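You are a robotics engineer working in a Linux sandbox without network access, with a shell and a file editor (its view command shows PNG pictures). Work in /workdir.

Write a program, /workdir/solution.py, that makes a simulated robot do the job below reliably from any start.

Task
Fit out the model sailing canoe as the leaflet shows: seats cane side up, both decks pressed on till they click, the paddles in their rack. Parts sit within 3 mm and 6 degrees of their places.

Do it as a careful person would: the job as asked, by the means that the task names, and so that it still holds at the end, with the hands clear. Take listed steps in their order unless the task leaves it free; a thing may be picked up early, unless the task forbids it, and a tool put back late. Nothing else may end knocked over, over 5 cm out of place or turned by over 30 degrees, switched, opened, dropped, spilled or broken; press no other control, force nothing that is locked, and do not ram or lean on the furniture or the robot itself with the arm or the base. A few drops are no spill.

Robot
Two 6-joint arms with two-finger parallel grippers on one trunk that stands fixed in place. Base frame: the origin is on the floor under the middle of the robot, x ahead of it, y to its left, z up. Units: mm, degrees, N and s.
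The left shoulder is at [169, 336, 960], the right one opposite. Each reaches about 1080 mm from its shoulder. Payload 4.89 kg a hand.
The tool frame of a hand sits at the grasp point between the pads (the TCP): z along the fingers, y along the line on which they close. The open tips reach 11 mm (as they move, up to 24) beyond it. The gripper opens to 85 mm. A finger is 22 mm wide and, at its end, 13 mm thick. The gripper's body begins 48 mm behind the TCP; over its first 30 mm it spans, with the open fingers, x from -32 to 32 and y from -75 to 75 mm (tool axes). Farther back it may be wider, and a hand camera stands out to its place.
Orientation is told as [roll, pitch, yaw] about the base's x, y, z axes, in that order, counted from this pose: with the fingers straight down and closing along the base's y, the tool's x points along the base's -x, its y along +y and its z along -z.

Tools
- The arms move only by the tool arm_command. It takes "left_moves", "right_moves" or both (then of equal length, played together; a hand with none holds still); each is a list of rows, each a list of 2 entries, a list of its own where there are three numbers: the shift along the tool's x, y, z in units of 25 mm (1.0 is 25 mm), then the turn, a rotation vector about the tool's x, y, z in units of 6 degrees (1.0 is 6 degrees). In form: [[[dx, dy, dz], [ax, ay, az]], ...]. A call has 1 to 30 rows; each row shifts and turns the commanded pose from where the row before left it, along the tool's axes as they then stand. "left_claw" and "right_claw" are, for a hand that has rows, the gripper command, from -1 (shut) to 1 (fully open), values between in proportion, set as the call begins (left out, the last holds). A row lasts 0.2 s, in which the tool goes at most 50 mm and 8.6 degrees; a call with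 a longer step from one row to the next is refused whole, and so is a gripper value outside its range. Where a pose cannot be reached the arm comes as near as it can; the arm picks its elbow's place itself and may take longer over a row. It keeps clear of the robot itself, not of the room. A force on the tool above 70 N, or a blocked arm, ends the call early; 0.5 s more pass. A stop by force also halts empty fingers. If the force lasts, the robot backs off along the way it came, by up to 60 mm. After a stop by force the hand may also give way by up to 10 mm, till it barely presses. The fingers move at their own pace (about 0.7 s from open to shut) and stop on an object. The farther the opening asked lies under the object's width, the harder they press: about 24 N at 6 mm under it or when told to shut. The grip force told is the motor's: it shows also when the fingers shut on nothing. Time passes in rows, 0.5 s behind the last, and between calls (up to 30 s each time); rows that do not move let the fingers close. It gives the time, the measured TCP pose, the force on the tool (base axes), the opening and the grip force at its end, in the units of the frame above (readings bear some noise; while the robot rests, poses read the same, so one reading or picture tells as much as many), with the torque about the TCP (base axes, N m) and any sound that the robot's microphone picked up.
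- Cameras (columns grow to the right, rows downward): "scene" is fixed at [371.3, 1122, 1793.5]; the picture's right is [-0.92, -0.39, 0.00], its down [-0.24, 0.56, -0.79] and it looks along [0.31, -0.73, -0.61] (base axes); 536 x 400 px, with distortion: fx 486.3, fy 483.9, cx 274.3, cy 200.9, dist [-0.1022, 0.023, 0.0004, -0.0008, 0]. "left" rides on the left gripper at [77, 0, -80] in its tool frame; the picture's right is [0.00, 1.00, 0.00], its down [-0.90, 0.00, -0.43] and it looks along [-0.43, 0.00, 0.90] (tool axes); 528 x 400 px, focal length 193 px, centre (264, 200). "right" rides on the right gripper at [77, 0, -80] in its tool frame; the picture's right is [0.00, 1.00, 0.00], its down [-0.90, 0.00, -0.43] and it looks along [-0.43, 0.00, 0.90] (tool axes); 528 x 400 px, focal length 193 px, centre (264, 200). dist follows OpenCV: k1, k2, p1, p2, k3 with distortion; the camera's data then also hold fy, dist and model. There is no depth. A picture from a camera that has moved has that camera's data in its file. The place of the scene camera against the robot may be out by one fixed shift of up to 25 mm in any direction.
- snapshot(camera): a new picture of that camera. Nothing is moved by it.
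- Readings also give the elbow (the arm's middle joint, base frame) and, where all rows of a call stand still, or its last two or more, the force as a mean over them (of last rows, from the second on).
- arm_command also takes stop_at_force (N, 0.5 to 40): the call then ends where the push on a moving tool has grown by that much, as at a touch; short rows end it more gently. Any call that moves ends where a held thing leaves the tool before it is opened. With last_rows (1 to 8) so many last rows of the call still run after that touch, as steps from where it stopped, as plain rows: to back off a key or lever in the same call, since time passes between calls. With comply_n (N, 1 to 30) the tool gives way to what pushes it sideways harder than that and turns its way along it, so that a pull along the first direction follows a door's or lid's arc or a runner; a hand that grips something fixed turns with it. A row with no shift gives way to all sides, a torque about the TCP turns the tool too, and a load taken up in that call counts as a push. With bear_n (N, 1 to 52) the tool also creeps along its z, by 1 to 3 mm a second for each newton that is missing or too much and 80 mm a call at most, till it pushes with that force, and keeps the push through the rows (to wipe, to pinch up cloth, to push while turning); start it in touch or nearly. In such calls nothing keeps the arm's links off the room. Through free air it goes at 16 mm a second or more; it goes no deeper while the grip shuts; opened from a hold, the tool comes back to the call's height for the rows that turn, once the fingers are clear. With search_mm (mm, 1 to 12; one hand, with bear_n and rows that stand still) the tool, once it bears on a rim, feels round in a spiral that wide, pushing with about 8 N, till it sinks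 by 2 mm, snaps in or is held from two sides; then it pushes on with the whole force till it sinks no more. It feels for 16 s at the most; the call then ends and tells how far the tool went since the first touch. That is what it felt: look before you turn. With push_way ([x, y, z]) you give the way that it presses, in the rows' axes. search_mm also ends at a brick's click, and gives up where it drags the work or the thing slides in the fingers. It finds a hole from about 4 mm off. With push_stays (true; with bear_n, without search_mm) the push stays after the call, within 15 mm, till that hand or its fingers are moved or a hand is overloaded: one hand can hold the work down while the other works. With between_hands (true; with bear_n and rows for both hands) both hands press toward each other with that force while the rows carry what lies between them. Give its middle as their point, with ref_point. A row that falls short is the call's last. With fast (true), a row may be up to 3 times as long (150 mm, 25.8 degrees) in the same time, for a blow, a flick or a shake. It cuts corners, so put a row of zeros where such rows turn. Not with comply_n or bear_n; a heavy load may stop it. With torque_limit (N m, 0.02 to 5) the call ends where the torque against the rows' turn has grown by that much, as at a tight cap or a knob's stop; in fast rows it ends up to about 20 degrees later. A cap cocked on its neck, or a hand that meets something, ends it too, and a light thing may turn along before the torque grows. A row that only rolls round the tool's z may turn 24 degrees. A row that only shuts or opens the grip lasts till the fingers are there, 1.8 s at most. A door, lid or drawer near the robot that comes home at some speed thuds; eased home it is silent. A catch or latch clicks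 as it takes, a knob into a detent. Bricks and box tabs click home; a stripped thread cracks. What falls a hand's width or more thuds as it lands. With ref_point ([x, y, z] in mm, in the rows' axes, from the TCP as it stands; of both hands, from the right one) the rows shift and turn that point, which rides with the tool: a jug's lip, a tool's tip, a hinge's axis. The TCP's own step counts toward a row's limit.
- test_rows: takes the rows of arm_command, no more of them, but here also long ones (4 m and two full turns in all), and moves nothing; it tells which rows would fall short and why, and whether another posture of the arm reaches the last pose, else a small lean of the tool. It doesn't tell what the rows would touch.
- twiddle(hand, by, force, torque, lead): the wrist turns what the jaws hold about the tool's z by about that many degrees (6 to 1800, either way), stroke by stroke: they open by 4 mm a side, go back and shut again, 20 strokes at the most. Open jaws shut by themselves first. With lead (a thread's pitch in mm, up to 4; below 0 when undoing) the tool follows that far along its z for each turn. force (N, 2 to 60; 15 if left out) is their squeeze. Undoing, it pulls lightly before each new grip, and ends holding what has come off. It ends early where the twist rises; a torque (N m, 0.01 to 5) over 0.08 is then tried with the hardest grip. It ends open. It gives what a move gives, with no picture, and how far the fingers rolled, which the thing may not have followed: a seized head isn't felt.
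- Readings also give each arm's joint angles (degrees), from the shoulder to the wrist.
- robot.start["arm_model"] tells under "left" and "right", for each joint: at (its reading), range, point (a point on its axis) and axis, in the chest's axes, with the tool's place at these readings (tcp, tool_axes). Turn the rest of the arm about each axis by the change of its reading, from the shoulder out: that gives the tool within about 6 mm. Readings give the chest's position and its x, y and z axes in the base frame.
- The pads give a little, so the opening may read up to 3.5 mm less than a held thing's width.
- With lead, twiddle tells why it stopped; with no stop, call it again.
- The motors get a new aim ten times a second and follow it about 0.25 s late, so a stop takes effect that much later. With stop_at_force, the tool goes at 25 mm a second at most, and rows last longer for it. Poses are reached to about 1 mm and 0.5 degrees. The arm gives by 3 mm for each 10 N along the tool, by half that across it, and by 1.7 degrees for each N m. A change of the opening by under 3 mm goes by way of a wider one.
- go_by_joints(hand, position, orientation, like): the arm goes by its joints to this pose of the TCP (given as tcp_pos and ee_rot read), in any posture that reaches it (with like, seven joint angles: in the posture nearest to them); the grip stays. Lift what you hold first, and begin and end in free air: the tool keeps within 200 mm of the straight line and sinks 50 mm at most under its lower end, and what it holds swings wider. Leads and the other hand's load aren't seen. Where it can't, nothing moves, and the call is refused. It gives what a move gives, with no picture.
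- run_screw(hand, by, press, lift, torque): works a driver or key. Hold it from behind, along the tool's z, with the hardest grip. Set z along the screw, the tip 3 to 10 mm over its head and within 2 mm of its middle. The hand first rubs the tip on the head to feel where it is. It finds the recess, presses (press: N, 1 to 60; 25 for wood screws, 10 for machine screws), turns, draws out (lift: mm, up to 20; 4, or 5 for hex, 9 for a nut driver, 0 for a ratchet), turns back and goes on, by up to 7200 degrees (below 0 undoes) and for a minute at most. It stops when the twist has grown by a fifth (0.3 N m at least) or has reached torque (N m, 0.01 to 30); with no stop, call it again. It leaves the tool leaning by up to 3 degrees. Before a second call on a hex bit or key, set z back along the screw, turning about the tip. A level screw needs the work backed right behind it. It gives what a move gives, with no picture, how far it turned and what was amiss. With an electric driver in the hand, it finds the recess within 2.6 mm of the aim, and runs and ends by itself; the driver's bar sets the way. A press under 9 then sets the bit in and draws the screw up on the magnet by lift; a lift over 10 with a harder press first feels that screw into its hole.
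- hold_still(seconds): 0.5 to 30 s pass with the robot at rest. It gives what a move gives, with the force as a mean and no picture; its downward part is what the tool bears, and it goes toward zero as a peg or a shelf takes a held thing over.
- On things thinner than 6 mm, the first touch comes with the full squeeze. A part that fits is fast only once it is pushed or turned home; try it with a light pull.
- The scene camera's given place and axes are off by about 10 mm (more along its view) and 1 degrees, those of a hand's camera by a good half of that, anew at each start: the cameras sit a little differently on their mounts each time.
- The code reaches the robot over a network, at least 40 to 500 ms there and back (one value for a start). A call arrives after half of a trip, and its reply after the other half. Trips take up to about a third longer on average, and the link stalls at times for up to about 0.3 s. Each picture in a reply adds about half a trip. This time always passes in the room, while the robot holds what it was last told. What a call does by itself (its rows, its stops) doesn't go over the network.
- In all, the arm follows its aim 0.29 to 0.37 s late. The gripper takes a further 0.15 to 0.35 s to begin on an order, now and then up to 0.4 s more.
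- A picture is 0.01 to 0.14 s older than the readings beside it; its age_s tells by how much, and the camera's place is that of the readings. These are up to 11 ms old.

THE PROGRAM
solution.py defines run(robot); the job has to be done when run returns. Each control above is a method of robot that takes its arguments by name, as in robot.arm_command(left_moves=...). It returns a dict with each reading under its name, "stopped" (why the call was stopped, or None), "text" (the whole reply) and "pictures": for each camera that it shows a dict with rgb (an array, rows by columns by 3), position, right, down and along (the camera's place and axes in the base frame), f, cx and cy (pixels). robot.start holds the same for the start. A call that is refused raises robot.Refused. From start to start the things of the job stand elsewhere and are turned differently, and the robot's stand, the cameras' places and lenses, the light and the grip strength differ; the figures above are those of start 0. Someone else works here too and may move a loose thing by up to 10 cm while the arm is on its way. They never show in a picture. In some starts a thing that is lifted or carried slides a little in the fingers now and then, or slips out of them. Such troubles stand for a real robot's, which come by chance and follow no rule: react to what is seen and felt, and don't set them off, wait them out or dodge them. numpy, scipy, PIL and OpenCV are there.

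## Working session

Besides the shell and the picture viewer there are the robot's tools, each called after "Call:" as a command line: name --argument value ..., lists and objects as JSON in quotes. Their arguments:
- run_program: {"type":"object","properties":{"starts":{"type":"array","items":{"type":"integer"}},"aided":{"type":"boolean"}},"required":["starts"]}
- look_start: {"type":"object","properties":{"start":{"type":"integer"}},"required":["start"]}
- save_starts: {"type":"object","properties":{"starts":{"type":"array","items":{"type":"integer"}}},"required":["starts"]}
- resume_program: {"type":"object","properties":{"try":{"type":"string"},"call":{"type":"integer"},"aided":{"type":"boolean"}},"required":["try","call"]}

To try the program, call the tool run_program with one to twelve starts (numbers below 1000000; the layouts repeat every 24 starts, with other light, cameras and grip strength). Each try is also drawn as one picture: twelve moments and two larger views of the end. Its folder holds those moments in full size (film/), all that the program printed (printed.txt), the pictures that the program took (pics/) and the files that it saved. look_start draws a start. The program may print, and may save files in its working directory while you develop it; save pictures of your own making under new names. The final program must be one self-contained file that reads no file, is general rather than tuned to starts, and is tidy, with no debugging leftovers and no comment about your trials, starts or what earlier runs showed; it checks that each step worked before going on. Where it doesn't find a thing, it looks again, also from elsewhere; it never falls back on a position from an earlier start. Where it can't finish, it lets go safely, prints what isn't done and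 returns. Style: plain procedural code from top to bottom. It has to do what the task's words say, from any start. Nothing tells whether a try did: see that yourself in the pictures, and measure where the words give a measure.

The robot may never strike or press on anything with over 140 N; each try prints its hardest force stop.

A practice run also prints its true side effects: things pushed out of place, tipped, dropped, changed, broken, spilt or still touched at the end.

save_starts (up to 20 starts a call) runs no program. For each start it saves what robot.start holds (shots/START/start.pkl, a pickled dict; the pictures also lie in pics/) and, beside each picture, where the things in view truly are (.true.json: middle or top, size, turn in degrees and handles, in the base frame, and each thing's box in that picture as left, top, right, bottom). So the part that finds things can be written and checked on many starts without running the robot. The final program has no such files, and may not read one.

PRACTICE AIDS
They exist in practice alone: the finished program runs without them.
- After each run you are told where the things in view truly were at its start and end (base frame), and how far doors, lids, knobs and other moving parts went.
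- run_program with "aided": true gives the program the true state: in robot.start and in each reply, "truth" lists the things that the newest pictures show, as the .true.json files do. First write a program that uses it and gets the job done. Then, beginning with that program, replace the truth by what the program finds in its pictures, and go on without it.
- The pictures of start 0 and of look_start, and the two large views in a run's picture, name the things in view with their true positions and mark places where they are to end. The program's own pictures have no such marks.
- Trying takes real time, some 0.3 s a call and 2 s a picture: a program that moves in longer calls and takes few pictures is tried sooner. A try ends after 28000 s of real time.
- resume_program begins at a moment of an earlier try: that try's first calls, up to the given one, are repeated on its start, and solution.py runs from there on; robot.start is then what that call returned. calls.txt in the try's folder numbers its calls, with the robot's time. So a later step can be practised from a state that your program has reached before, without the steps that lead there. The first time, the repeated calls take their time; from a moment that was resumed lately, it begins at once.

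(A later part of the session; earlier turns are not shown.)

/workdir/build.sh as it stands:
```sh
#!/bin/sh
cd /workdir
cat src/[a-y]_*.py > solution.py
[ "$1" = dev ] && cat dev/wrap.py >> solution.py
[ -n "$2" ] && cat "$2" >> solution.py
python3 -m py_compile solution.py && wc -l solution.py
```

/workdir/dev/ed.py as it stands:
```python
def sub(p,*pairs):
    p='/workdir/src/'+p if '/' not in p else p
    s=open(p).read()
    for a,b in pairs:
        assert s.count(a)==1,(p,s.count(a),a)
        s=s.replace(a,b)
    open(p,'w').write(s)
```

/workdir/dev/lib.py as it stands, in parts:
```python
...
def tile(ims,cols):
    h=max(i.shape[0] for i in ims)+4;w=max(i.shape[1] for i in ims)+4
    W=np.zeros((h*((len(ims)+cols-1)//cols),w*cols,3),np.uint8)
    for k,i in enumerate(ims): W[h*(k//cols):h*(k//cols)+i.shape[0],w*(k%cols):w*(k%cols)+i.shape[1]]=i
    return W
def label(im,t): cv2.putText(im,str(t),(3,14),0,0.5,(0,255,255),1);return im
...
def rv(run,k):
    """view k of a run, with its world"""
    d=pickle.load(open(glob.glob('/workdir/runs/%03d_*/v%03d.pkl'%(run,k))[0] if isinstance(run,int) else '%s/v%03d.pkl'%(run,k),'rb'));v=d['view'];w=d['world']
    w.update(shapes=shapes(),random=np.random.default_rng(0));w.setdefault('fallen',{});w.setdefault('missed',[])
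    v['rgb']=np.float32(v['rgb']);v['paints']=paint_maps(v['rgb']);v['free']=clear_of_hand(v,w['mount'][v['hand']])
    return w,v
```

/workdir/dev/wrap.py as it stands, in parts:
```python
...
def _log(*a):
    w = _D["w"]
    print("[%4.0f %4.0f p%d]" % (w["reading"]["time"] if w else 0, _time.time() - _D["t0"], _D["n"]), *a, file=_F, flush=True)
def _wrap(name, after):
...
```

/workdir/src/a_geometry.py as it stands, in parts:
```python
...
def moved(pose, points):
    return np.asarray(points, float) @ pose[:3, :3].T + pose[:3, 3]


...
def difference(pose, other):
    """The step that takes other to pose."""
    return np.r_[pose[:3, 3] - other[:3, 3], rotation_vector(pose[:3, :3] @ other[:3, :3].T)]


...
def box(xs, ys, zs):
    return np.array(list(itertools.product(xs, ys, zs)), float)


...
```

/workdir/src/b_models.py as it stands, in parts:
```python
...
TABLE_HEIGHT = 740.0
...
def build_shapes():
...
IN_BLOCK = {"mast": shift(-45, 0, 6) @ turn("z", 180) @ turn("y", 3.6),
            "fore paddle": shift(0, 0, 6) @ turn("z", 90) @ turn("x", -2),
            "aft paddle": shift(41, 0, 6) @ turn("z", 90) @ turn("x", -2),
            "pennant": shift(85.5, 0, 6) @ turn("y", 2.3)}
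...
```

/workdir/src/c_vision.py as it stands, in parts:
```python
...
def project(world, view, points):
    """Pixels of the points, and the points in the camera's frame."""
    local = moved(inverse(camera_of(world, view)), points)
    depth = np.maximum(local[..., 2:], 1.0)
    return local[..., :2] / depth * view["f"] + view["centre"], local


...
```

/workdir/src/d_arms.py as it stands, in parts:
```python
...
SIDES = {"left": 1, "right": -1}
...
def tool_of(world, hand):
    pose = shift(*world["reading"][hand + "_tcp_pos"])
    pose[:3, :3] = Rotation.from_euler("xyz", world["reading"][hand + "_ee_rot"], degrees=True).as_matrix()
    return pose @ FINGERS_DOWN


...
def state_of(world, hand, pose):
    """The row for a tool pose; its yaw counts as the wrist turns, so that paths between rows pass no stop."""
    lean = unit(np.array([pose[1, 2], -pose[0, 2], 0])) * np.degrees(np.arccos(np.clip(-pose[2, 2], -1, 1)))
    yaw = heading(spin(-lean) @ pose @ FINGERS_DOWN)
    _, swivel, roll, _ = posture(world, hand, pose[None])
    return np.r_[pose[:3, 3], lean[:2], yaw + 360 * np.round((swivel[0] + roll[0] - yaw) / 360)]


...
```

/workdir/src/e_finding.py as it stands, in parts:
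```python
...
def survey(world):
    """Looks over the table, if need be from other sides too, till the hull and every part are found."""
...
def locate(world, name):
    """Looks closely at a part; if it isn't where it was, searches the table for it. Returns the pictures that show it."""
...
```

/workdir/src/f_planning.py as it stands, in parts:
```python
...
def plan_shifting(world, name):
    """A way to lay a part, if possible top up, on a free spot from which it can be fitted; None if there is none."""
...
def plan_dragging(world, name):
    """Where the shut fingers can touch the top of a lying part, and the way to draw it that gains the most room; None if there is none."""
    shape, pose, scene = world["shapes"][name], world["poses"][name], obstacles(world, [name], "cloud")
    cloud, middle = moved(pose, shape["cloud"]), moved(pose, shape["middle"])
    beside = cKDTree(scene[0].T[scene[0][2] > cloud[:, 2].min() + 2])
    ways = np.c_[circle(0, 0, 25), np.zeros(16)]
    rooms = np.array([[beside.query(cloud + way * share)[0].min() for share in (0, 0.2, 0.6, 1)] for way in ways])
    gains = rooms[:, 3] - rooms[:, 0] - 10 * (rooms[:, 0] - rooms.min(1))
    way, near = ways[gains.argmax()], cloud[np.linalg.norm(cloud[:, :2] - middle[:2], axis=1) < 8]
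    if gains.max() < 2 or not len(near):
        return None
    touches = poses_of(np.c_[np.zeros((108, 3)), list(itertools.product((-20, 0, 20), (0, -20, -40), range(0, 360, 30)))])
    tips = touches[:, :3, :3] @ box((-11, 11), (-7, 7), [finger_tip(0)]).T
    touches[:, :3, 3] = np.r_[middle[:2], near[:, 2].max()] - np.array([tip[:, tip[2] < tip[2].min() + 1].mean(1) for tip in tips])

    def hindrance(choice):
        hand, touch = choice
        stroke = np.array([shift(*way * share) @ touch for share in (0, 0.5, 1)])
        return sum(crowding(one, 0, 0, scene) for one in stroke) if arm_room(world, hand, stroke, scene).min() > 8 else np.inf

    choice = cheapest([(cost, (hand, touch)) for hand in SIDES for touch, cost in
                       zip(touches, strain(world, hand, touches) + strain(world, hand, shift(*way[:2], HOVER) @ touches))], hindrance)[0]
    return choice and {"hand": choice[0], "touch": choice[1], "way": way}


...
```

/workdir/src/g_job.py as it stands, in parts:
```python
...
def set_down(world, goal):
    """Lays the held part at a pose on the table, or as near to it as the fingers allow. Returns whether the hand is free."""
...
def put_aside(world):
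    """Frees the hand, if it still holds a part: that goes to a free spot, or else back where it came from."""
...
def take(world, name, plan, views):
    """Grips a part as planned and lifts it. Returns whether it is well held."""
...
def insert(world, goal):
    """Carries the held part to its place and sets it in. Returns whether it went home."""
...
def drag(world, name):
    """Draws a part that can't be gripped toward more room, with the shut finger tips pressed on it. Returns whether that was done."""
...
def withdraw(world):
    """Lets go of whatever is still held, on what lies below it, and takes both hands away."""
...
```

```bash
cd /workdir; python3 - <<'E'
import sys; sys.path.insert(0,'dev')
from ed import sub
sub('f_planning.py',
('''    if gains.max() < 2 or not len(near):''','''    if gains.max() < 2 or not len(near) or name in IN_BLOCK and pose[2, 2] > 0.7:'''))
E
cat >> dev/wrap.py <<'E'
_wrap("plan_dragging", lambda w, r, b, n: _log("** plan drag", n, r and (r["hand"], state_of(w, r["hand"], r["touch"]), r["way"])))
_wrap("drag", lambda w, r, b, n: _log("** drag", n, r))
E
cat > dev/x_drag.py <<'E'


# ================= practice only: tries dragging
def run(robot):
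    world = {"robot": robot, "reading": robot.start, "chest": np.array(robot.start["chest position"]), "table": TABLE_HEIGHT,
             "random": np.random.default_rng(0), "shapes": build_shapes(), "mount": {hand: np.eye(4) for hand in SIDES},
             "poses": {}, "held": None, "doubted": np.eye(4), "missed": [], "fallen": {}, "put in": set(), "fitted": []}
    world["commanded"] = {hand: tool_of(world, hand) for hand in SIDES}
    survey(world)
    for name in ("floor board", "short seat", "bow deck", "aft paddle"):
        views = locate(world, name)
        if name != "floor board":
            plan = plan_shifting(world, name)
            if not (plan and take(world, name, plan, views) and set_down(world, plan["goal"])):
                put_aside(world); continue
            locate(world, name)
        before = world["poses"][name]
        drag(world, name)
        locate(world, name)
        _log("** DRAGGED", name, name in world["poses"] and difference(world["poses"][name], before))
    withdraw(world)
E
./build.sh dev dev/x_drag.py
```

```text
2053 solution.py
```

Call:
run_program --starts '[7]' --aided true

```text
start 7: the program ran to its end; ended at 383 s after 129 calls; force stops 0; side effects: none; picture: runs/025_start7/film.png
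truly, at the start (base frame, mm): short seat middle [844.0, 404.0, 744.0], turned 123.0 degrees; carrying yoke middle [885.0, 178.0, 760.0], turned -82.0 degrees; long seat middle [893.0, 120.0, 760.0], turned -82.0 degrees; mast thwart middle [818.0, 290.0, 753.0], turned -73.0 degrees; floor board middle [897.0, -60.0, 744.0], turned 59.0 degrees; mast middle [886.0, -225.0, 838.0], turned -89.0 degrees; pennant middle [891.0, -427.0, 783.0], turned 91.0 degrees; paddle middle [888.0, -323.0, 811.0], turned 1.0 degrees; paddle middle [889.0, -364.0, 811.0], turned 1.0 degrees; bow deck middle [1012.0, -441.0, 752.0], turned -120.0 degrees; stern deck middle [700.0, 294.0, 752.0], turned -109.0 degrees; parts rest middle [879.0, 222.0, 748.0], turned -82.0 degrees; canoe hull middle [722.0, -40.0, 789.0], turned -90.0 degrees; wooden circle middle [750.0, -690.0, 748.0], turned -90.0 degrees
truly, at the end (base frame, mm): short seat middle [858.0, 1.0, 744.0], turned 30.0 degrees; carrying yoke middle [885.0, 178.0, 760.0], turned -82.0 degrees; long seat middle [893.0, 120.0, 760.0], turned -82.0 degrees; mast thwart middle [818.0, 290.0, 753.0], turned -73.0 degrees; floor board middle [922.0, -66.0, 744.0], turned 59.0 degrees; mast middle [886.0, -225.0, 838.0], turned -89.0 degrees; pennant middle [891.0, -427.0, 783.0], turned 91.0 degrees; paddle middle [888.0, -323.0, 811.0], turned 1.0 degrees; paddle middle [889.0, -364.0, 811.0], turned 1.0 degrees; bow deck middle [774.0, -283.0, 752.0], turned 60.0 degrees; stern deck middle [700.0, 294.0, 752.0], turned -109.0 degrees
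```

```bash
cd /workdir; cut -c1-230 runs/025_start7/log.txt | tail -70
```

```text
[  30   37 p8] near hull [696.5 -40.7 738.6] hd -0 tilt 0 moved 0.0/0.0 met 0.61 col 0.57 [0, 1, 2, 3]
[  78   81 p16] hull True (array([698. , -39.7, 740.3]), np.float64(-0.07)) [array([-3.8,  6.2,  0.1,  0.2,  0.2,  0.6]), array([-1.8,  1.7,  3.4,  0.3,  0.5,  0.3])]
[  78   83 p16] near leaflet [1133.    19.1  745.6] hd 1 tilt 0 moved 0.2/0.0 met 0.91 col 0.89 [0, 1, 2, 3]
[  78   90 p16] near rest [879.1 222.8 740. ] hd -82 tilt 0 moved 0.1/0.2 met 0.70 col 0.58 [0, 1, 2, 3]
[  78   93 p16] near block [ 888.5 -325.3  739.7] hd 91 tilt 0 moved 0.0/0.1 met 0.74 col 0.64 [0, 1, 2, 3]
[  78   97 p16] near floor board [897.4 -59.7 744.7] hd 59 tilt 0 moved 0.0/2.7 met 0.90 col 1.01 [0, 1, 2, 3]
[  78  101 p16] near long seat [893.2 120.5 760.4] hd -172 tilt 0 moved 0.0/0.4 met 0.85 col 0.99 [0, 1, 2, 3]
[  78  103 p16] near short seat [844.1 403.9 744.8] hd -147 tilt 0 moved 0.2/2.3 met 0.76 col 0.97 [0, 1, 2, 3]
[  78  105 p16] near bow deck [699.5 292.4 740.3] hd 71 tilt 1 moved 0.0/0.0 met 0.88 col 0.74 [0, 1, 2, 3]
[  78  108 p16] near stern deck [1012.3 -439.   740.1] hd -120 tilt 1 moved 0.0/0.0 met 0.86 col 0.70 [0, 1, 2, 3]
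[  78  111 p16] near yoke [885.3 178.2 760.1] hd -172 tilt 0 moved 0.0/1.3 met 0.87 col 0.80 [0, 1, 2, 3]
[  78  113 p16] near mast thwart [817.8 290.6 753.4] hd -163 tilt 17 moved 0.0/0.3 met 0.84 col 0.89 [0, 1, 2, 3]
[  78  119 p16] near rest [879.2 222.8 739.9] hd 98 tilt 0 moved 0.1/180.0 met 0.79 col 0.89 [0, 1, 2, 3]
[  78  119 p16] survey: missing []
[ 130  150 p19] near floor board [897.4 -59.6 745.3] hd 59 tilt 0 moved 0.6/0.1 met 0.79 col 0.90 [16, 17, 18]
[ 130  151 p19] ** plan drag floor board ('right', array([899.4, -59.6, 776.3,   0. , -20. ,   0. ]), array([24.5, -4.9,  0. ]))
[ 145  163 p19]    bear 3 off [898.9 -60.3 775.1   0.3 160.   -0.2] F [0.05, -0.19, 2.95]
[ 152  171 p19] ** drag floor board True
[ 172  193 p22] near floor board [921.6 -65.7 745.2] hd 59 tilt 0 moved 1.2/0.2 met 0.76 col 0.91 [19, 20, 21]
[ 172  193 p22] ** DRAGGED floor board [24.2 -6.1 -0.1  0.1 -0.1  0.1]
[ 190  212 p25] near short seat [844.  404.2 744.1] hd -147 tilt 0 moved 0.8/0.2 met 0.75 col 0.85 [22, 23, 24]
[ 190  212 p25] plan short seat ('left', 'cost 0.4 w 26 open 38', array([842.4, 403.2, 766.9,   6.1,  -9.9,  32.8]), 'to', array([696. ,  72.2, 836.2,   0. , -12. ,  -0.1]), 'tip 0')
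[ 190  212 p25] plan short seat ('left', 'cost 0.4 w 26 open 38', array([842.4, 403.2, 766.9,   6.1,  -9.9,  32.8]), 'to', array([856.9,   2.1, 767.1, -10.4,  -6. , -60. ]), 'tip 0')
[ 206  231 p28]    grip share 0.95/453 change [-0.2 -0.1  0.1 -0.1  0.2 -0.1] met 0.84
[ 206  231 p28] take short seat gap 25.8
[ 221  245 p28] set down [858.    0.3 744.3]
[ 239  263 p31] near short seat [857.9   1.7 744.6] hd 120 tilt 1 moved 1.4/0.6 met 0.62 col 0.85 [28, 29, 30]
[ 239  263 p31] ** plan drag short seat None
[ 239  263 p31] ** drag short seat False
[ 263  286 p34] near short seat [858.4   2.  743.4] hd 120 tilt 1 moved 1.3/1.1 met 0.72 col 0.87 [31, 32, 33]
[ 263  286 p34] ** DRAGGED short seat [ 0.5  0.3 -1.2  0.7 -0.8  0.1]
[ 280  302 p36] near bow deck [1013.  -439.3  740.2] hd -120 tilt 1 moved 0.8/0.3 met 0.74 col 0.72 [34, 35]
[ 280  303 p36] plan bow deck ('right', 'cost 0.6 w 16 open 28', array([1013.3, -439.6,  774.3,    0.4,    0.5,  -29.6]), 'to', array([ 697.8, -216.8,  848.4,    0. ,   -0. ,   -0.1]), 'tip 0')
[ 280  303 p36] plan bow deck ('right', 'cost 1.4 w 16 open 28', array([1010.2, -442.7,  776.7,   17.4,  -16.4, -134.8]), 'to', array([ 780.1, -258.3,  776.7,  -17. ,   17. ,   45. ]), 'tip 0')
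[ 295  319 p39]    grip share 0.84/468 change [-0.4 -0.2  0.  -0.1  0.3  0.1] met 0.77
[ 295  319 p39] take bow deck gap 15.5
[ 314  339 p39] set down [ 777.  -261.5  740.1]
[ 323  347 p41] near bow deck [ 777.6 -262.4  740.4] hd 60 tilt 0 moved 0.8/0.1 met 0.76 col 0.74 [39, 40]
[ 323  347 p41] ** plan drag bow deck ('right', array([ 778.6, -260.7,  788.7,    0. ,   -0. ,    0. ]), array([ -4.9, -24.5,   0. ]))
[ 336  359 p41]    bear 3 off [ 777.8 -260.4  787.9    0.2 -180.    -0. ] F [-0.62, -0.01, 3.14]
[ 343  364 p41] ** drag bow deck True
[ 356  380 p44] near bow deck [ 772.8 -285.4  740.2] hd 60 tilt 1 moved 1.6/0.5 met 0.78 col 0.78 [41, 42, 43]
[ 356  380 p44] ** DRAGGED bow deck [ -4.8 -23.   -0.2   0.5   0.1   0.1]
[ 372  394 p46] near aft paddle [ 889.  -366.4  745.6] hd 1 tilt 2 moved 0.4/0.3 met 0.76 col 0.49 [44, 45]
[ 372  394 p46] plan aft paddle ('right', 'cost 4.5 w 18 open 30', array([ 889.3, -384.9,  878.8,   51.9,    1.2,   91.4]), 'to', array([756.9,  72.1, 893.4,  -0. , -54. ,  -0.1]), 'tip 0')
[ 372  394 p46] plan aft paddle ('right', 'cost 9.6 w 18 open 30', array([ 889. , -371.9,  887.1,   45.9,    1. ,  -88.7]), 'to', array([ 940.1, -134.1,  754.9,  -36.4,  -21. ,  -60. ]), 'tip 90')
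[ 376  398 p47] ** seems moved aft paddle
[ 376  398 p47] ** take failed aft paddle gap 29.9
```

```bash
cd /workdir; ./build.sh dev; cp -r src old/src_026
```

```text
2032 solution.py
```

Call:
run_program --starts '[112,113,114,115,116,117,118,119,120,121,122,123]'

```text
start 112: the program ran to its end; ended at 1087 s after 446 calls; force stops 0; side effects: none; picture: runs/026_start112/film.png
truly, at the start (base frame, mm): short seat middle [788.0, 385.0, 744.0], turned 93.0 degrees; carrying yoke middle [909.0, 173.0, 760.0], turned -89.0 degrees; long seat middle [909.0, 115.0, 760.0], turned -89.0 degrees; mast thwart middle [888.0, 15.0, 744.0], turned 23.0 degrees; floor board middle [932.0, -43.0, 744.0], turned 102.0 degrees; mast middle [944.0, -218.0, 838.0], turned -94.0 degrees; pennant middle [931.0, -420.0, 783.0], turned 86.0 degrees; paddle middle [938.0, -316.0, 811.0], turned -4.0 degrees; paddle middle [935.0, -357.0, 811.0], turned -4.0 degrees; bow deck middle [700.0, -379.0, 752.0], turned -22.0 degrees; stern deck middle [807.0, 295.0, 752.0], turned 75.0 degrees; canoe hull middle [722.0, -40.0, 789.0], turned -90.0 degrees; parts rest middle [908.0, 218.0, 748.0], turned -89.0 degrees
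truly, at the end (base frame, mm): short seat middle [698.0, 72.0, 813.0], turned 90.0 degrees; carrying yoke middle [698.0, -40.0, 813.0], turned -90.0 degrees; long seat middle [698.0, -98.0, 813.0], turned -89.0 degrees; mast thwart middle [698.0, -157.0, 813.0], turned 90.0 degrees; floor board middle [698.0, -40.0, 784.0], turned 90.0 degrees; mast middle [698.0, -104.0, 872.0], turned -90.0 degrees; pennant middle [698.0, 154.0, 860.0], turned -90.0 degrees; paddle middle [780.0, 8.0, 826.0], turned -90.0 degrees; paddle middle [778.0, 72.0, 826.0], turned 90.0 degrees; bow deck middle [698.0, -219.0, 826.0], turned -90.0 degrees; stern deck middle [698.0, 139.0, 826.0], turned -90.0 degrees
The canoe is fitted out.

start 113: the program ran to its end; ended at 1107 s after 482 calls; force stops 0; side effects: none; picture: runs/026_start113/film.png
truly, at the start (base frame, mm): short seat middle [888.0, 501.0, 744.0], turned 111.0 degrees; carrying yoke middle [895.0, 270.0, 760.0], turned -88.0 degrees; long seat middle [896.0, 212.0, 760.0], turned -88.0 degrees; mast thwart middle [981.0, 326.0, 744.0], turned 169.0 degrees; floor board middle [987.0, -201.0, 744.0], turned 101.0 degrees; mast middle [881.0, -120.0, 838.0], turned -97.0 degrees; pennant middle [855.0, -320.0, 783.0], turned 83.0 degrees; paddle middle [869.0, -217.0, 811.0], turned -7.0 degrees; paddle middle [863.0, -258.0, 811.0], turned -7.0 degrees; bow deck middle [689.0, -267.0, 752.0], turned 108.0 degrees; stern deck middle [763.0, 403.0, 752.0], turned -125.0 degrees; wooden circle middle [750.0, -590.0, 748.0], turned -90.0 degrees
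truly, at the end (base frame, mm): short seat middle [698.0, 172.0, 813.0], turned 90.0 degrees; carrying yoke middle [698.0, 60.0, 813.0], turned -90.0 degrees; long seat middle [698.0, 2.0, 813.0], turned -90.0 degrees; mast thwart middle [698.0, -58.0, 813.0], turned 90.0 degrees; floor board middle [698.0, 60.0, 784.0], turned 90.0 degrees; mast middle [698.0, -4.0, 872.0], turned -90.0 degrees; pennant middle [698.0, 254.0, 860.0], turned -89.0 degrees; paddle middle [779.0, 108.0, 826.0], turned -90.0 degrees; paddle middle [777.0, 172.0, 826.0], turned 90.0 degrees; bow deck middle [698.0, -119.0, 826.0], turned -90.0 degrees; stern deck middle [698.0, 239.0, 826.0], turned -90.0 degrees
The canoe is fitted out.

start 114: the program ran to its end; ended at 1043 s after 468 calls; force stops 0; side effects: none; picture: runs/026_start114/film.png
truly, at the start (base frame, mm): short seat middle [801.0, 442.0, 744.0], turned -109.0 degrees; carrying yoke middle [904.0, 241.0, 760.0], turned -96.0 degrees; long seat middle [898.0, 184.0, 760.0], turned -96.0 degrees; mast thwart middle [957.0, 378.0, 755.0], turned -39.0 degrees; floor board middle [841.0, 14.0, 744.0], turned 101.0 degrees; mast middle [876.0, -203.0, 838.0], turned -68.0 degrees; pennant middle [952.0, -391.0, 783.0], turned 112.0 degrees; paddle middle [913.0, -294.0, 811.0], turned 22.0 degrees; paddle middle [928.0, -332.0, 811.0], turned 22.0 degrees; bow deck middle [652.0, -382.0, 752.0], turned -139.0 degrees; stern deck middle [931.0, -22.0, 752.0], turned -75.0 degrees; parts block middle [914.0, -296.0, 751.0], turned -68.0 degrees; canoe hull middle [722.0, 10.0, 789.0], turned -90.0 degrees; wooden triangle middle [804.0, -525.0, 748.0], turned -42.0 degrees
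truly, at the end (base frame, mm): short seat middle [698.0, 122.0, 813.0], turned -90.0 degrees; carrying yoke middle [698.0, 10.0, 813.0], turned -90.0 degrees; long seat middle [698.0, -48.0, 813.0], turned -90.0 degrees; mast thwart middle [698.0, -108.0, 813.0], turned -90.0 degrees; floor board middle [698.0, 10.0, 784.0], turned 90.0 degrees; mast middle [698.0, -54.0, 872.0], turned -90.0 degrees; pennant middle [696.0, 204.0, 860.0], turned -87.0 degrees; paddle middle [780.0, 58.0, 826.0], turned 90.0 degrees; paddle middle [778.0, 122.0, 826.0], turned 90.0 degrees; bow deck middle [698.0, -169.0, 826.0], turned -89.0 degrees; stern deck middle [698.0, 189.0, 826.0], turned -90.0 degrees
The canoe is fitted out.

start 115: the program ran to its end; ended at 1005 s after 411 calls; force stops 0; side effects: none; picture: runs/026_start115/film.png
truly, at the start (base frame, mm): short seat middle [824.0, 308.0, 757.0], turned -133.0 degrees; carrying yoke middle [873.0, 182.0, 760.0], turned -83.0 degrees; long seat middle [879.0, 125.0, 760.0], turned -83.0 degrees; mast thwart middle [854.0, 65.0, 744.0], turned -119.0 degrees; floor board middle [930.0, -125.0, 744.0], turned -20.0 degrees; mast middle [858.0, -267.0, 838.0], turned -78.0 degrees; pennant middle [899.0, -465.0, 783.0], turned 102.0 degrees; paddle middle [878.0, -363.0, 811.0], turned 11.0 degrees; paddle middle [886.0, -403.0, 811.0], turned 11.0 degrees; bow deck middle [660.0, -345.0, 752.0], turned -21.0 degrees; stern deck middle [987.0, 366.0, 752.0], turned -144.0 degrees; parts rest middle [867.0, 227.0, 748.0], turned -83.0 degrees; canoe hull middle [722.0, -40.0, 789.0], turned -90.0 degrees
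truly, at the end (base frame, mm): short seat middle [698.0, 72.0, 813.0], turned -90.0 degrees; carrying yoke middle [697.0, -40.0, 813.0], turned -90.0 degrees; long seat middle [698.0, -98.0, 813.0], turned -90.0 degrees; mast thwart middle [697.0, -158.0, 813.0], turned -90.0 degrees; floor board middle [698.0, -40.0, 784.0], turned 90.0 degrees; mast middle [698.0, -104.0, 872.0], turned -90.0 degrees; pennant middle [698.0, 153.0, 860.0], turned -90.0 degrees; paddle middle [781.0, 8.0, 826.0], turned 90.0 degrees; paddle middle [780.0, 72.0, 826.0], turned 90.0 degrees; bow deck middle [698.0, -219.0, 826.0], turned -90.0 degrees; stern deck middle [698.0, 139.0, 826.0], turned -90.0 degrees
The canoe is fitted out.

start 116: the program ran to its end; ended at 1324 s after 484 calls; force stops 0; side effects: none; picture: runs/026_start116/film.png
truly, at the start (base frame, mm): short seat middle [853.0, 92.0, 744.0], turned 143.0 degrees; carrying yoke middle [904.0, 218.0, 760.0], turned -88.0 degrees; long seat middle [906.0, 160.0, 760.0], turned -88.0 degrees; mast thwart middle [965.0, 54.0, 744.0], turned -10.0 degrees; floor board middle [895.0, -103.0, 744.0], turned 165.0 degrees; mast middle [882.0, -275.0, 838.0], turned -81.0 degrees; pennant middle [912.0, -475.0, 783.0], turned 99.0 degrees; paddle middle [897.0, -372.0, 811.0], turned 8.0 degrees; paddle middle [903.0, -412.0, 811.0], turned 8.0 degrees; bow deck middle [769.0, -342.0, 752.0], turned -128.0 degrees; stern deck middle [1031.0, 365.0, 752.0], turned -84.0 degrees; canoe hull middle [722.0, -40.0, 789.0], turned -90.0 degrees
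truly, at the end (base frame, mm): short seat middle [698.0, 72.0, 813.0], turned 90.0 degrees; carrying yoke middle [698.0, -40.0, 813.0], turned -90.0 degrees; long seat middle [699.0, -98.0, 813.0], turned -90.0 degrees; mast thwart middle [699.0, -158.0, 813.0], turned -90.0 degrees; floor board middle [698.0, -39.0, 784.0], turned -90.0 degrees; mast middle [699.0, -104.0, 872.0], turned -90.0 degrees; pennant middle [698.0, 153.0, 860.0], turned -90.0 degrees; paddle middle [782.0, 8.0, 826.0], turned -90.0 degrees; paddle middle [782.0, 72.0, 826.0], turned 90.0 degrees; bow deck middle [698.0, -219.0, 826.0], turned -90.0 degrees; stern deck middle [698.0, 139.0, 826.0], turned -90.0 degrees
The canoe is fitted out.

start 117: the program ran to its end; ended at 1095 s after 466 calls; force stops 0; side effects: none; picture: runs/026_start117/film.png
truly, at the start (base frame, mm): short seat middle [679.0, 325.0, 744.0], turned -108.0 degrees; carrying yoke middle [899.0, 253.0, 760.0], turned -104.0 degrees; long seat middle [885.0, 197.0, 760.0], turned -104.0 degrees; mast thwart middle [906.0, -6.0, 744.0], turned -78.0 degrees; floor board middle [951.0, -189.0, 744.0], turned -68.0 degrees; mast middle [858.0, -213.0, 838.0], turned -95.0 degrees; pennant middle [842.0, -415.0, 783.0], turned 85.0 degrees; paddle middle [850.0, -311.0, 811.0], turned -5.0 degrees; paddle middle [847.0, -352.0, 811.0], turned -5.0 degrees; bow deck middle [701.0, -377.0, 752.0], turned -76.0 degrees; stern deck middle [932.0, 76.0, 752.0], turned -92.0 degrees; canoe hull middle [722.0, 10.0, 789.0], turned -90.0 degrees
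truly, at the end (base frame, mm): short seat middle [698.0, 122.0, 813.0], turned -90.0 degrees; carrying yoke middle [698.0, 10.0, 813.0], turned -90.0 degrees; long seat middle [698.0, -48.0, 813.0], turned -89.0 degrees; mast thwart middle [698.0, -108.0, 813.0], turned -90.0 degrees; floor board middle [698.0, 10.0, 784.0], turned -90.0 degrees; mast middle [697.0, -54.0, 872.0], turned -90.0 degrees; pennant middle [698.0, 203.0, 860.0], turned -91.0 degrees; paddle middle [780.0, 58.0, 826.0], turned 90.0 degrees; paddle middle [778.0, 122.0, 826.0], turned 90.0 degrees; bow deck middle [698.0, -169.0, 826.0], turned -90.0 degrees; stern deck middle [698.0, 189.0, 826.0], turned -90.0 degrees
The canoe is fitted out.

start 118: the program ran to its end; ended at 1130 s after 476 calls; force stops 0; side effects: none; picture: runs/026_start118/film.png
truly, at the start (base frame, mm): short seat middle [835.0, 456.0, 744.0], turned 71.0 degrees; carrying yoke middle [880.0, 230.0, 760.0], turned -90.0 degrees; long seat middle [881.0, 172.0, 760.0], turned -90.0 degrees; mast thwart middle [905.0, 441.0, 747.0], turned -153.0 degrees; floor board middle [932.0, 42.0, 744.0], turned 111.0 degrees; mast middle [919.0, -199.0, 838.0], turned -108.0 degrees; pennant middle [856.0, -390.0, 783.0], turned 72.0 degrees; paddle middle [889.0, -292.0, 811.0], turned -18.0 degrees; paddle middle [876.0, -331.0, 811.0], turned -18.0 degrees; bow deck middle [668.0, -348.0, 752.0], turned -138.0 degrees; stern deck middle [710.0, 424.0, 752.0], turned 45.0 degrees; parts rest middle [880.0, 275.0, 748.0], turned -90.0 degrees
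truly, at the end (base frame, mm): short seat middle [698.0, 122.0, 813.0], turned -90.0 degrees; carrying yoke middle [698.0, 10.0, 813.0], turned -90.0 degrees; long seat middle [698.0, -48.0, 813.0], turned -90.0 degrees; mast thwart middle [698.0, -107.0, 813.0], turned 90.0 degrees; floor board middle [698.0, 10.0, 784.0], turned 90.0 degrees; mast middle [698.0, -54.0, 872.0], turned -90.0 degrees; pennant middle [698.0, 204.0, 860.0], turned -90.0 degrees; paddle middle [779.0, 58.0, 826.0], turned -90.0 degrees; paddle middle [780.0, 122.0, 826.0], turned 90.0 degrees; bow deck middle [698.0, -169.0, 826.0], turned -89.0 degrees; stern deck middle [698.0, 189.0, 826.0], turned -90.0 degrees
The canoe is fitted out.

start 119: the program ran to its end; ended at 1486 s after 543 calls; force stops 0; side effects: none; picture: runs/026_start119/film.png
truly, at the start (base frame, mm): short seat middle [901.0, 404.0, 744.0], turned -73.0 degrees; carrying yoke middle [918.0, 190.0, 760.0], turned -96.0 degrees; long seat middle [911.0, 132.0, 760.0], turned -96.0 degrees; mast thwart middle [888.0, 23.0, 744.0], turned 167.0 degrees; floor board middle [971.0, -88.0, 744.0], turned -71.0 degrees; mast middle [973.0, -252.0, 838.0], turned -116.0 degrees; pennant middle [883.0, -433.0, 783.0], turned 64.0 degrees; paddle middle [930.0, -339.0, 811.0], turned -26.0 degrees; paddle middle [911.0, -376.0, 811.0], turned -26.0 degrees; bow deck middle [695.0, -411.0, 752.0], turned 173.0 degrees; stern deck middle [747.0, 322.0, 752.0], turned -5.0 degrees; parts rest middle [923.0, 235.0, 748.0], turned -96.0 degrees; canoe hull middle [722.0, -40.0, 789.0], turned -90.0 degrees
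truly, at the end (base frame, mm): short seat middle [698.0, 72.0, 813.0], turned -90.0 degrees; carrying yoke middle [698.0, -40.0, 813.0], turned -90.0 degrees; long seat middle [698.0, -98.0, 813.0], turned -90.0 degrees; mast thwart middle [698.0, -158.0, 813.0], turned 90.0 degrees; floor board middle [699.0, -40.0, 784.0], turned -90.0 degrees; mast middle [698.0, -104.0, 872.0], turned -90.0 degrees; pennant middle [697.0, 154.0, 860.0], turned -90.0 degrees; paddle middle [782.0, 8.0, 826.0], turned -90.0 degrees; paddle middle [782.0, 72.0, 826.0], turned 90.0 degrees; bow deck middle [698.0, -219.0, 826.0], turned -90.0 degrees; stern deck middle [698.0, 139.0, 826.0], turned -91.0 degrees
The canoe is fitted out.

start 120: the program ran to its end; ended at 1211 s after 472 calls; force stops 0; side effects: none; picture: runs/026_start120/film.png
truly, at the start (base frame, mm): short seat middle [967.0, 407.0, 748.0], turned -2.0 degrees; carrying yoke middle [918.0, 244.0, 760.0], turned -91.0 degrees; long seat middle [916.0, 186.0, 760.0], turned -91.0 degrees; mast thwart middle [828.0, 408.0, 744.0], turned 172.0 degrees; floor board middle [937.0, -67.0, 744.0], turned -46.0 degrees; mast middle [904.0, -250.0, 838.0], turned -73.0 degrees; pennant middle [962.0, -443.0, 783.0], turned 107.0 degrees; paddle middle [932.0, -344.0, 811.0], turned 17.0 degrees; paddle middle [944.0, -383.0, 811.0], turned 17.0 degrees; bow deck middle [749.0, -311.0, 752.0], turned -83.0 degrees; stern deck middle [737.0, 325.0, 752.0], turned -76.0 degrees; canoe hull middle [772.0, 10.0, 789.0], turned -90.0 degrees
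truly, at the end (base frame, mm): short seat middle [748.0, 122.0, 813.0], turned -90.0 degrees; carrying yoke middle [748.0, 10.0, 813.0], turned -90.0 degrees; long seat middle [748.0, -48.0, 813.0], turned -90.0 degrees; mast thwart middle [748.0, -107.0, 813.0], turned 90.0 degrees; floor board middle [748.0, 10.0, 784.0], turned -90.0 degrees; mast middle [748.0, -54.0, 872.0], turned -90.0 degrees; pennant middle [748.0, 204.0, 860.0], turned -89.0 degrees; paddle middle [830.0, 58.0, 826.0], turned 90.0 degrees; paddle middle [832.0, 122.0, 826.0], turned 90.0 degrees; bow deck middle [748.0, -169.0, 826.0], turned -90.0 degrees; stern deck middle [748.0, 189.0, 826.0], turned -90.0 degrees
The canoe is fitted out.

start 121: the program ran to its end; ended at 1154 s after 468 calls; force stops 0; side effects: none; picture: runs/026_start121/film.png
truly, at the start (base frame, mm): short seat middle [938.0, 329.0, 744.0], turned 96.0 degrees; carrying yoke middle [894.0, 126.0, 760.0], turned -92.0 degrees; long seat middle [892.0, 68.0, 760.0], turned -92.0 degrees; mast thwart middle [800.0, 277.0, 744.0], turned -178.0 degrees; floor board middle [897.0, -63.0, 744.0], turned -41.0 degrees; mast middle [916.0, -216.0, 838.0], turned -86.0 degrees; pennant middle [931.0, -417.0, 783.0], turned 94.0 degrees; paddle middle [923.0, -313.0, 811.0], turned 4.0 degrees; paddle middle [926.0, -354.0, 811.0], turned 4.0 degrees; bow deck middle [764.0, -407.0, 752.0], turned -180.0 degrees; stern deck middle [699.0, 197.0, 752.0], turned 79.0 degrees; parts rest middle [895.0, 171.0, 748.0], turned -92.0 degrees; canoe hull middle [722.0, -90.0, 789.0], turned -90.0 degrees
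truly, at the end (base frame, mm): short seat middle [698.0, 22.0, 813.0], turned 90.0 degrees; carrying yoke middle [698.0, -90.0, 813.0], turned -90.0 degrees; long seat middle [698.0, -148.0, 813.0], turned -90.0 degrees; mast thwart middle [698.0, -208.0, 813.0], turned -90.0 degrees; floor board middle [698.0, -91.0, 784.0], turned 90.0 degrees; mast middle [698.0, -154.0, 872.0], turned -90.0 degrees; pennant middle [698.0, 104.0, 860.0], turned -90.0 degrees; paddle middle [778.0, -42.0, 826.0], turned -90.0 degrees; paddle middle [779.0, 22.0, 826.0], turned 90.0 degrees; bow deck middle [698.0, -269.0, 826.0], turned -91.0 degrees; stern deck middle [698.0, 89.0, 826.0], turned -90.0 degrees
The canoe is fitted out.

start 122: the program ran to its end; ended at 1138 s after 453 calls; force stops 0; side effects: none; picture: runs/026_start122/film.png
truly, at the start (base frame, mm): short seat middle [919.0, 274.0, 744.0], turned 40.0 degrees; carrying yoke middle [873.0, 60.0, 760.0], turned -84.0 degrees; long seat middle [878.0, 2.0, 760.0], turned -84.0 degrees; mast thwart middle [882.0, -117.0, 753.0], turned -26.0 degrees; floor board middle [918.0, -148.0, 744.0], turned -56.0 degrees; mast middle [848.0, -311.0, 838.0], turned -88.0 degrees; pennant middle [857.0, -513.0, 783.0], turned 92.0 degrees; paddle middle [853.0, -409.0, 811.0], turned 2.0 degrees; paddle middle [854.0, -450.0, 811.0], turned 2.0 degrees; bow deck middle [1045.0, -546.0, 752.0], turned 37.0 degrees; stern deck middle [737.0, 183.0, 752.0], turned 43.0 degrees; canoe hull middle [722.0, -140.0, 789.0], turned -90.0 degrees; parts rest middle [868.0, 105.0, 748.0], turned -84.0 degrees; parts block middle [853.0, -411.0, 751.0], turned -88.0 degrees
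truly, at the end (base frame, mm): short seat middle [698.0, -28.0, 813.0], turned 90.0 degrees; carrying yoke middle [698.0, -140.0, 813.0], turned -90.0 degrees; long seat middle [698.0, -198.0, 813.0], turned -90.0 degrees; mast thwart middle [698.0, -257.0, 813.0], turned -90.0 degrees; floor board middle [698.0, -141.0, 784.0], turned -90.0 degrees; mast middle [698.0, -204.0, 872.0], turned -90.0 degrees; pennant middle [697.0, 54.0, 860.0], turned -88.0 degrees; paddle middle [781.0, -92.0, 826.0], turned -90.0 degrees; paddle middle [782.0, -28.0, 826.0], turned 90.0 degrees; bow deck middle [698.0, -319.0, 826.0], turned -90.0 degrees; stern deck middle [698.0, 39.0, 826.0], turned -90.0 degrees
The canoe is fitted out.

start 123: the program ran to its end; ended at 1063 s after 438 calls; force stops 0; side effects: none; picture: runs/026_start123/film.png
truly, at the start (base frame, mm): short seat middle [867.0, 20.0, 753.0], turned -47.0 degrees; carrying yoke middle [909.0, 236.0, 760.0], turned -92.0 degrees; long seat middle [907.0, 178.0, 760.0], turned -92.0 degrees; mast thwart middle [792.0, 255.0, 744.0], turned 55.0 degrees; floor board middle [894.0, -20.0, 744.0], turned -58.0 degrees; mast middle [891.0, -247.0, 838.0], turned -85.0 degrees; pennant middle [908.0, -448.0, 783.0], turned 95.0 degrees; paddle middle [899.0, -344.0, 811.0], turned 5.0 degrees; paddle middle [903.0, -385.0, 811.0], turned 5.0 degrees; bow deck middle [773.0, -355.0, 752.0], turned 130.0 degrees; stern deck middle [736.0, 364.0, 752.0], turned 11.0 degrees; parts block middle [900.0, -347.0, 751.0], turned -85.0 degrees; wooden triangle middle [804.0, -575.0, 748.0], turned -42.0 degrees; wooden circle middle [750.0, -690.0, 748.0], turned -90.0 degrees; canoe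 hull middle [722.0, -40.0, 789.0], turned -90.0 degrees; wooden square middle [880.0, -680.0, 748.0], turned -66.0 degrees
truly, at the end (base frame, mm): short seat middle [698.0, 72.0, 813.0], turned 90.0 degrees; carrying yoke middle [698.0, -40.0, 813.0], turned -90.0 degrees; long seat middle [698.0, -98.0, 813.0], turned -90.0 degrees; mast thwart middle [698.0, -158.0, 813.0], turned 90.0 degrees; floor board middle [698.0, -41.0, 784.0], turned -90.0 degrees; mast middle [698.0, -104.0, 872.0], turned -90.0 degrees; pennant middle [697.0, 154.0, 860.0], turned -90.0 degrees; paddle middle [779.0, 8.0, 826.0], turned -90.0 degrees; paddle middle [778.0, 72.0, 826.0], turned 90.0 degrees; bow deck middle [698.0, -219.0, 826.0], turned -89.0 degrees; stern deck middle [698.0, 139.0, 826.0], turned -90.0 degrees
The canoe is fitted out.
```

```bash
cd /workdir; ls runs/026_start112 | grep -v pkl; ls runs/026_start112/film; for d in runs/026_*; do echo "== $d"; grep -E "\*\*|SLID|   !" $d/log.txt | grep -v "joints allow" | cut -c1-170; done | head -150
cat > dev/ends.py <<'E'
# ends.py RUN : the last hand-camera view of the canoe in each try
from lib import *
ims=[]
for d in sorted(glob.glob('/workdir/runs/%03d_start*'%int(sys.argv[1])),key=lambda d:int(d.split('start')[-1])):
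    k=len(glob.glob(d+'/v*.pkl'))-int(os.environ.get('B',2));w,v=rv(d,k)
    P=project(w,v,moved(w['poses']['hull'],box((-50,100),(-230,230),(0,110))))[0];c=(P.min(0)+P.max(0))/2
    a=project(w,v,moved(w['poses']['hull'],[(20,-200,70),(20,200,70)]))[0];ang=np.degrees(np.arctan2(*(a[1]-a[0])[::-1]));sc=400/np.linalg.norm(a[1]-a[0])
    M=cv2.getRotationMatrix2D(tuple(map(float,a.mean(0))),float(ang),float(sc));M[:,2]+=(260,140)-a.mean(0)
    ims.append(label(cv2.warpAffine(np.uint8(v['rgb'])[...,::-1].copy(),M,(520,280),flags=cv2.INTER_CUBIC),d.split('start')[-1]))
cv2.imwrite('/tmp/a.png',tile(ims,3))
E
cd dev; python3 ends.py 26
```

```text
calls.txt
film
film.png
log.txt
pics
printed.txt
solution.py
00_0s.png
01_26s.png
02_77s.png
03_139s.png
04_182s.png
05_269s.png
06_355s.png
07_444s.png
08_557s.png
09_700s.png
10_914s.png
11_1087s.png
== runs/026_start112
[ 639 1038 p94]    ! right ['bear_n'] ['heard: snap'] gap 15.6 [698.0, -217.7, 849.4]
[ 709 1127 p103]    ! left ['bear_n'] ['heard: snap'] gap 16.3 [697.9, 136.2, 848.3]
== runs/026_start113
[ 405  755 p62]    grip share 0.72/485 SLID [ 0.3 -0.   0.6 -0.  -0.  -0. ] change [-0.3  0.4 -0.9  0.  -0.   0. ] met 0.68
[ 511  883 p79]    grip share 0.69/404 SLID [-0.2  0.  -0.7 -0.  -0.   0. ] change [0.8 0.3 0.6 0.1 0.1 0.1] met 0.64
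[ 534  923 p80]    ! left ['bear_n', 'search_mm'] ['the left tool went since the first touch: [0.1, 0.4, -4.2]', 'stopped in row 5 (left hand): it sank and bears again, o
[ 663 1090 p101]    ! right ['bear_n'] ['heard: snap'] gap 15.6 [697.9, -117.1, 847.7]
[ 722 1163 p110]    ! left ['bear_n'] ['heard: snap'] gap 16.0 [697.8, 236.5, 847.6]
[1062 1650 p150]    ! right ['stop_at_force'] ['stopped in row 3 (right hand): the force on the tool changed by as much as was asked; the commanded pose now l'] gap 6.0 [
== runs/026_start114
[ 342  701 p56]    grip share 0.76/440 SLID [-0.8 -0.  -1.8  0.   0.  -0. ] change [0.4 0.1 2.  0.  0.1 0.1] met 0.74
[ 409  784 p67] ** aim None
[ 430  815 p70] ** not home share 0.61/330 SLID [ 0.2 -0.   3.9  0.   0.  -0. ]
[ 434  823 p71]    grip share 0.68/330 SLID [-0.   0.  -1.6 -0.   0.  -0. ] change [ 1.   0.3  1.1  0.1 -0.   0. ] met 0.49
[ 453  865 p72]    ! left ['bear_n', 'search_mm'] ['the left tool went since the first touch: [0.3, -0.1, -4.1]', 'stopped in row 5 (left hand): it sank and bears again, 
[ 456  872 p73]    home share 0.69/318 SLID [ 0.  -0.   0.5 -0.   0.   0. ]
[ 517  938 p82]    ! right ['bear_n'] ['heard: snap'] gap 15.8 [698.2, -167.0, 848.6]
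[ 560  990 p90]    grip share 0.63/462 SLID [-0.2 -0.  -0.6 -0.  -0.  -0. ] change [0.5 0.1 0.3 0.4 0.  0.9] met 0.68
[ 568 1003 p91]    ! right ['bear_n'] ['heard: snap'] gap 16.1 [693.6, 186.8, 850.9]
[ 825 1367 p121]    ! right ['stop_at_force'] ['stopped in row 6 (right hand): the force on the tool changed by as much as was asked; the commanded pose now l'] gap 7.8 [
[ 902 1462 p131]    home share 0.81/412 SLID [-0.  -0.1  0.8  6.8 -0.1  0.1]
[ 926 1486 p133] ** not in place pennant [-1.8 -2.9 -1.  -5.2  1.1 15.5]
[ 950 1522 p136]    grip share 0.69/401 SLID [-0.3 -0.1 -0.8 -0.  -0.   0. ] change [-0.7  0.1  0.7 -0.1 -0.3 -1.5] met 0.73
[ 966 1557 p139] ** not home share 0.90/471
[ 987 1598 p142] ** not home share 0.92/495
== runs/026_start115
[ 459  848 p69] ** not home share 0.65/386 SLID [ 0.1  0.   0.7  0.   0.  -0. ]
[ 464  855 p70]    grip share 0.74/386 SLID [ 0.2 -0.   0.2  0.   4.1  0. ] change [-0.2 -0.1 -1.7 -0.1  4.1  0. ] met 0.71
[ 483  894 p71]    ! left ['bear_n', 'search_mm'] ['the left tool went since the first touch: [-0.3, -0.2, -4.9]', 'stopped in row 5 (left hand): it sank and bears again,
[ 550  970 p81]    ! right ['bear_n'] ['heard: snap'] gap 15.4 [697.4, -216.9, 848.1]
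[ 612 1045 p90]    ! left ['bear_n'] ['heard: snap'] gap 16.2 [697.9, 134.9, 851.0]
== runs/026_start116
[ 276  586 p31] ** take failed short seat gap 37.9
[ 711 1105 p96]    ! right ['bear_n'] ['heard: snap'] gap 15.7 [698.1, -215.6, 848.5]
[ 776 1194 p105]    ! left ['bear_n'] ['heard: snap'] gap 15.8 [694.1, 136.9, 852.4]
[ 929 1386 p117] ** stood upright aft paddle
[1082 1540 p129] ** stood upright fore paddle
== runs/026_start117
[ 353  715 p56]    grip share 0.70/455 SLID [-0.7 -0.  -1.1  0.  -0.  -0. ] change [ 0.8 -0.2  1.2  0.   0.   0. ] met 0.68
[ 374  741 p58] ** not home share 0.94/486
[ 397  774 p60]    ! left ['bear_n', 'search_mm'] ['the left tool went since the first touch: [-1.3, -0.3, -4.0]', 'stopped in row 5 (left hand): it sank and bears again,
[ 513  921 p81]    ! right ['bear_n'] ['heard: snap'] gap 15.6 [698.2, -167.2, 849.4]
[ 573  995 p90]    ! left ['bear_n'] ['heard: snap'] gap 15.9 [696.0, 187.0, 849.5]
[ 632 1058 p98]    grip share 0.75/338 SLID [-0.  -0.2 -2.3  0.   0.   0. ] change [ 0.9  0.2  2.6 -0.1  0.1  0. ] met 0.83
[ 699 1148 p102] ** stood upright aft paddle
[ 747 1202 p104] ** stood upright aft paddle
[ 994 1532 p134]    home share 0.65/152 SLID [ 0.   0.  -0.2  0.  -1.7 -0.1]
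[1018 1565 p136] ** not in place pennant [ 0.  -0.1 -0.2 -1.2 -0.5 -9.4]
[1018 1565 p136] ** not in place pennant [-0.5  0.3  0.8 -0.8  0.1 -5.3]
== runs/026_start118
[ 230  509 p33]    ! left ['stop_at_force'] ['stopped in row 14 (left hand): the force on the tool changed by as much as was asked; the commanded pose now l'] gap 62.3 [8
[ 259  541 p37] ** seems moved short seat
[ 259  541 p37] ** take failed short seat gap 37.8
[ 556  956 p86]    ! left ['bear_n', 'search_mm'] ['the left tool went since the first touch: [-0.6, 0.1, -4.7]', 'stopped in row 5 (left hand): it sank and bears again, 
[ 627 1046 p96]    ! right ['bear_n'] ['heard: snap'] gap 15.5 [697.6, -165.5, 849.7]
[ 686 1114 p105]    ! left ['bear_n'] ['heard: snap'] gap 15.9 [697.6, 186.1, 848.6]
[ 734 1162 p111]    ! right ['stop_at_force'] ['stopped in row 5 (right hand): the force on the tool changed by as much as was asked; the commanded pose now l'] gap 8.3 [
[ 839 1334 p123]    grip share 0.71/438 SLID [-0.  -0.  -0.7  0.   0.   0. ] change [-0.1  0.4  0.7 -0.  -0.1  0. ] met 0.86
[ 917 1423 p127] ** stood upright fore paddle
== runs/026_start119
[ 180  438 p23]    grip share 0.70/469 SLID [ 0.   0.8 -6.  -0.   0.  -0. ] change [-4.7 -0.1  4.2  0.  -0.3  0. ] met 0.69
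[ 201  476 p25] ** not home share 0.79/494
[ 227  524 p28] ** not home share 0.95/473
[ 257  572 p30]    ! left ['bear_n', 'search_mm'] ['the left tool went since the first touch: [-0.7, 1.3, -10.8]', 'stopped in row 5 (left hand): it sank and bears again,
[ 260  581 p31] ** not home share 0.93/485
[ 290  629 p33]    ! left ['bear_n', 'search_mm'] ['the left tool went since the first touch: [0.0, 0.8, -10.3]', 'stopped in row 5 (left hand): it sank and bears again, 
[ 293  638 p34] ** not home share 0.93/484
[ 322  682 p36]    ! left ['bear_n', 'search_mm'] ['the left tool went since the first touch: [-0.4, 0.3, -9.9]', 'stopped in row 5 (left hand): it sank and bears again, 
[ 326  689 p37] ** not home share 0.96/491
[ 330  693 p37]    ! left ['stop_at_force'] ['stopped in row 12 (left hand): the held thing left the tool; the commanded pose is now the measured one'] gap 0.1 [697.8, 4.
[ 332  695 p37] ** DROPPED floor board [697.3   4.7 907.4]
[ 332  695 p37] ** insert failed
[ 402  792 p48] ** fallen floor board found (array([697.9, -39.4, 784.4]), [-0.0, 0.01, 1.0]) truth None
[ 862 1375 p110]    ! right ['bear_n'] ['heard: snap'] gap 15.8 [697.7, -217.2, 848.5]
[ 941 1465 p119]    ! left ['bear_n'] ['heard: snap'] gap 15.8 [698.0, 136.3, 847.7]
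[1199 1780 p141] ** stood upright fore paddle
[1250 1822 p143] ** stood upright fore paddle
== runs/026_start120
[ 439  800 p62]    grip share 0.70/468 SLID [-0.1  0.  -3.6 -0.   0.   0. ] change [ 0.8 -0.2  3.5  0.   0.1  0.1] met 0.60
[ 599  991 p84]    ! right ['bear_n'] ['heard: snap'] gap 15.6 [747.7, -167.0, 848.4]
[ 660 1062 p93]    ! left ['bear_n'] ['heard: snap'] gap 16.0 [748.2, 186.9, 848.8]
[ 756 1196 p103]    home share 0.77/428 SLID [-0.  -0.2 -2.9 -0.  -0.  -0. ]
[ 816 1273 p105] ** stood upright aft paddle
[1129 1664 p137] ** not in place pennant [ 0.1 -0.4 -0.4 -3.8 -0.7  9.1]
[1129 1664 p137] ** not in place pennant [-0.5 -0.2 -0.9 -3.4 -0.2  6.8]
== runs/026_start121
[ 491  891 p68]    ! left ['bear_n', 'search_mm'] ['the left tool went since the first touch: [0.7, -0.4, -4.6]', 'stopped in row 5 (left hand): it sank and bears again, 
[ 560  975 p78]    ! right ['bear_n'] ['heard: snap'] gap 15.7 [697.8, -266.7, 848.0]
[ 649 1077 p87]    ! left ['bear_n'] ['heard: snap'] gap 16.0 [697.8, 87.3, 847.0]
[ 784 1230 p99] ** stood upright aft paddle
[ 834 1291 p101] ** stood upright aft paddle
== runs/026_start122
[  56  114 p11] ** no route right [ 678.8 -251.1  890. ] [ 678.8 -271.1  906. ]
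[  63  142 p11] ** no route right [ 678.8 -251.1  890. ] [ 678.4 -271.5  930.5]
[  63  142 p11] ** travel failed right [ 678.8 -251.1  890. ] [ 678.4 -271.5  930.5]
[ 553  984 p86]    ! right ['bear_n'] ['heard: snap'] gap 15.5 [700.6, -312.9, 852.0]
[ 680 1129 p106]    ! left ['bear_n'] ['heard: snap'] gap 15.9 [698.1, 36.8, 848.5]
[ 891 1427 p128] ** stood upright fore paddle
[ 941 1474 p130] ** stood upright fore paddle
[1084 1662 p148]    grip share 0.73/482 SLID [-0.2  0.   0.7  0.   0.   0. ] change [-0.  -0.8 -0.8  0.  -0.1  0.7] met 0.71
== runs/026_start123
[ 530  951 p77]    ! left ['bear_n', 'search_mm'] ['the left tool went since the first touch: [-0.3, -0.4, -4.6]', 'stopped in row 5 (left hand): it sank and bears again,
[ 594 1028 p87]    ! right ['bear_n'] ['heard: snap'] gap 15.7 [698.0, -217.8, 849.4]
[ 653 1097 p96]    ! left ['bear_n'] ['heard: snap'] gap 15.8 [697.9, 136.4, 847.6]
[ 717 1167 p104]    grip share 0.77/448 SLID [ 0.  -0.2 -1.8  0.  -0.   0. ] change [ 1.1 -0.2  1.4  0.1 -0.  -0. ] met 0.76
[ 798 1291 p113]    grip share 0.81/400 SLID [ 0.  -0.2 -1.1  0.  -0.  -0. ] change [-1.3  0.5  1.8 -0.1 -0.7  0. ] met 0.79
[ 805 1305 p114]    grip share 0.74/492 SLID [ 0.   0.  -0.7 -0.   0.  -0. ] change [ 1.1 -0.7  0.3 -0.   0.2  0. ] met 0.77
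[ 984 1553 p136] ** not home share 0.85/286
```

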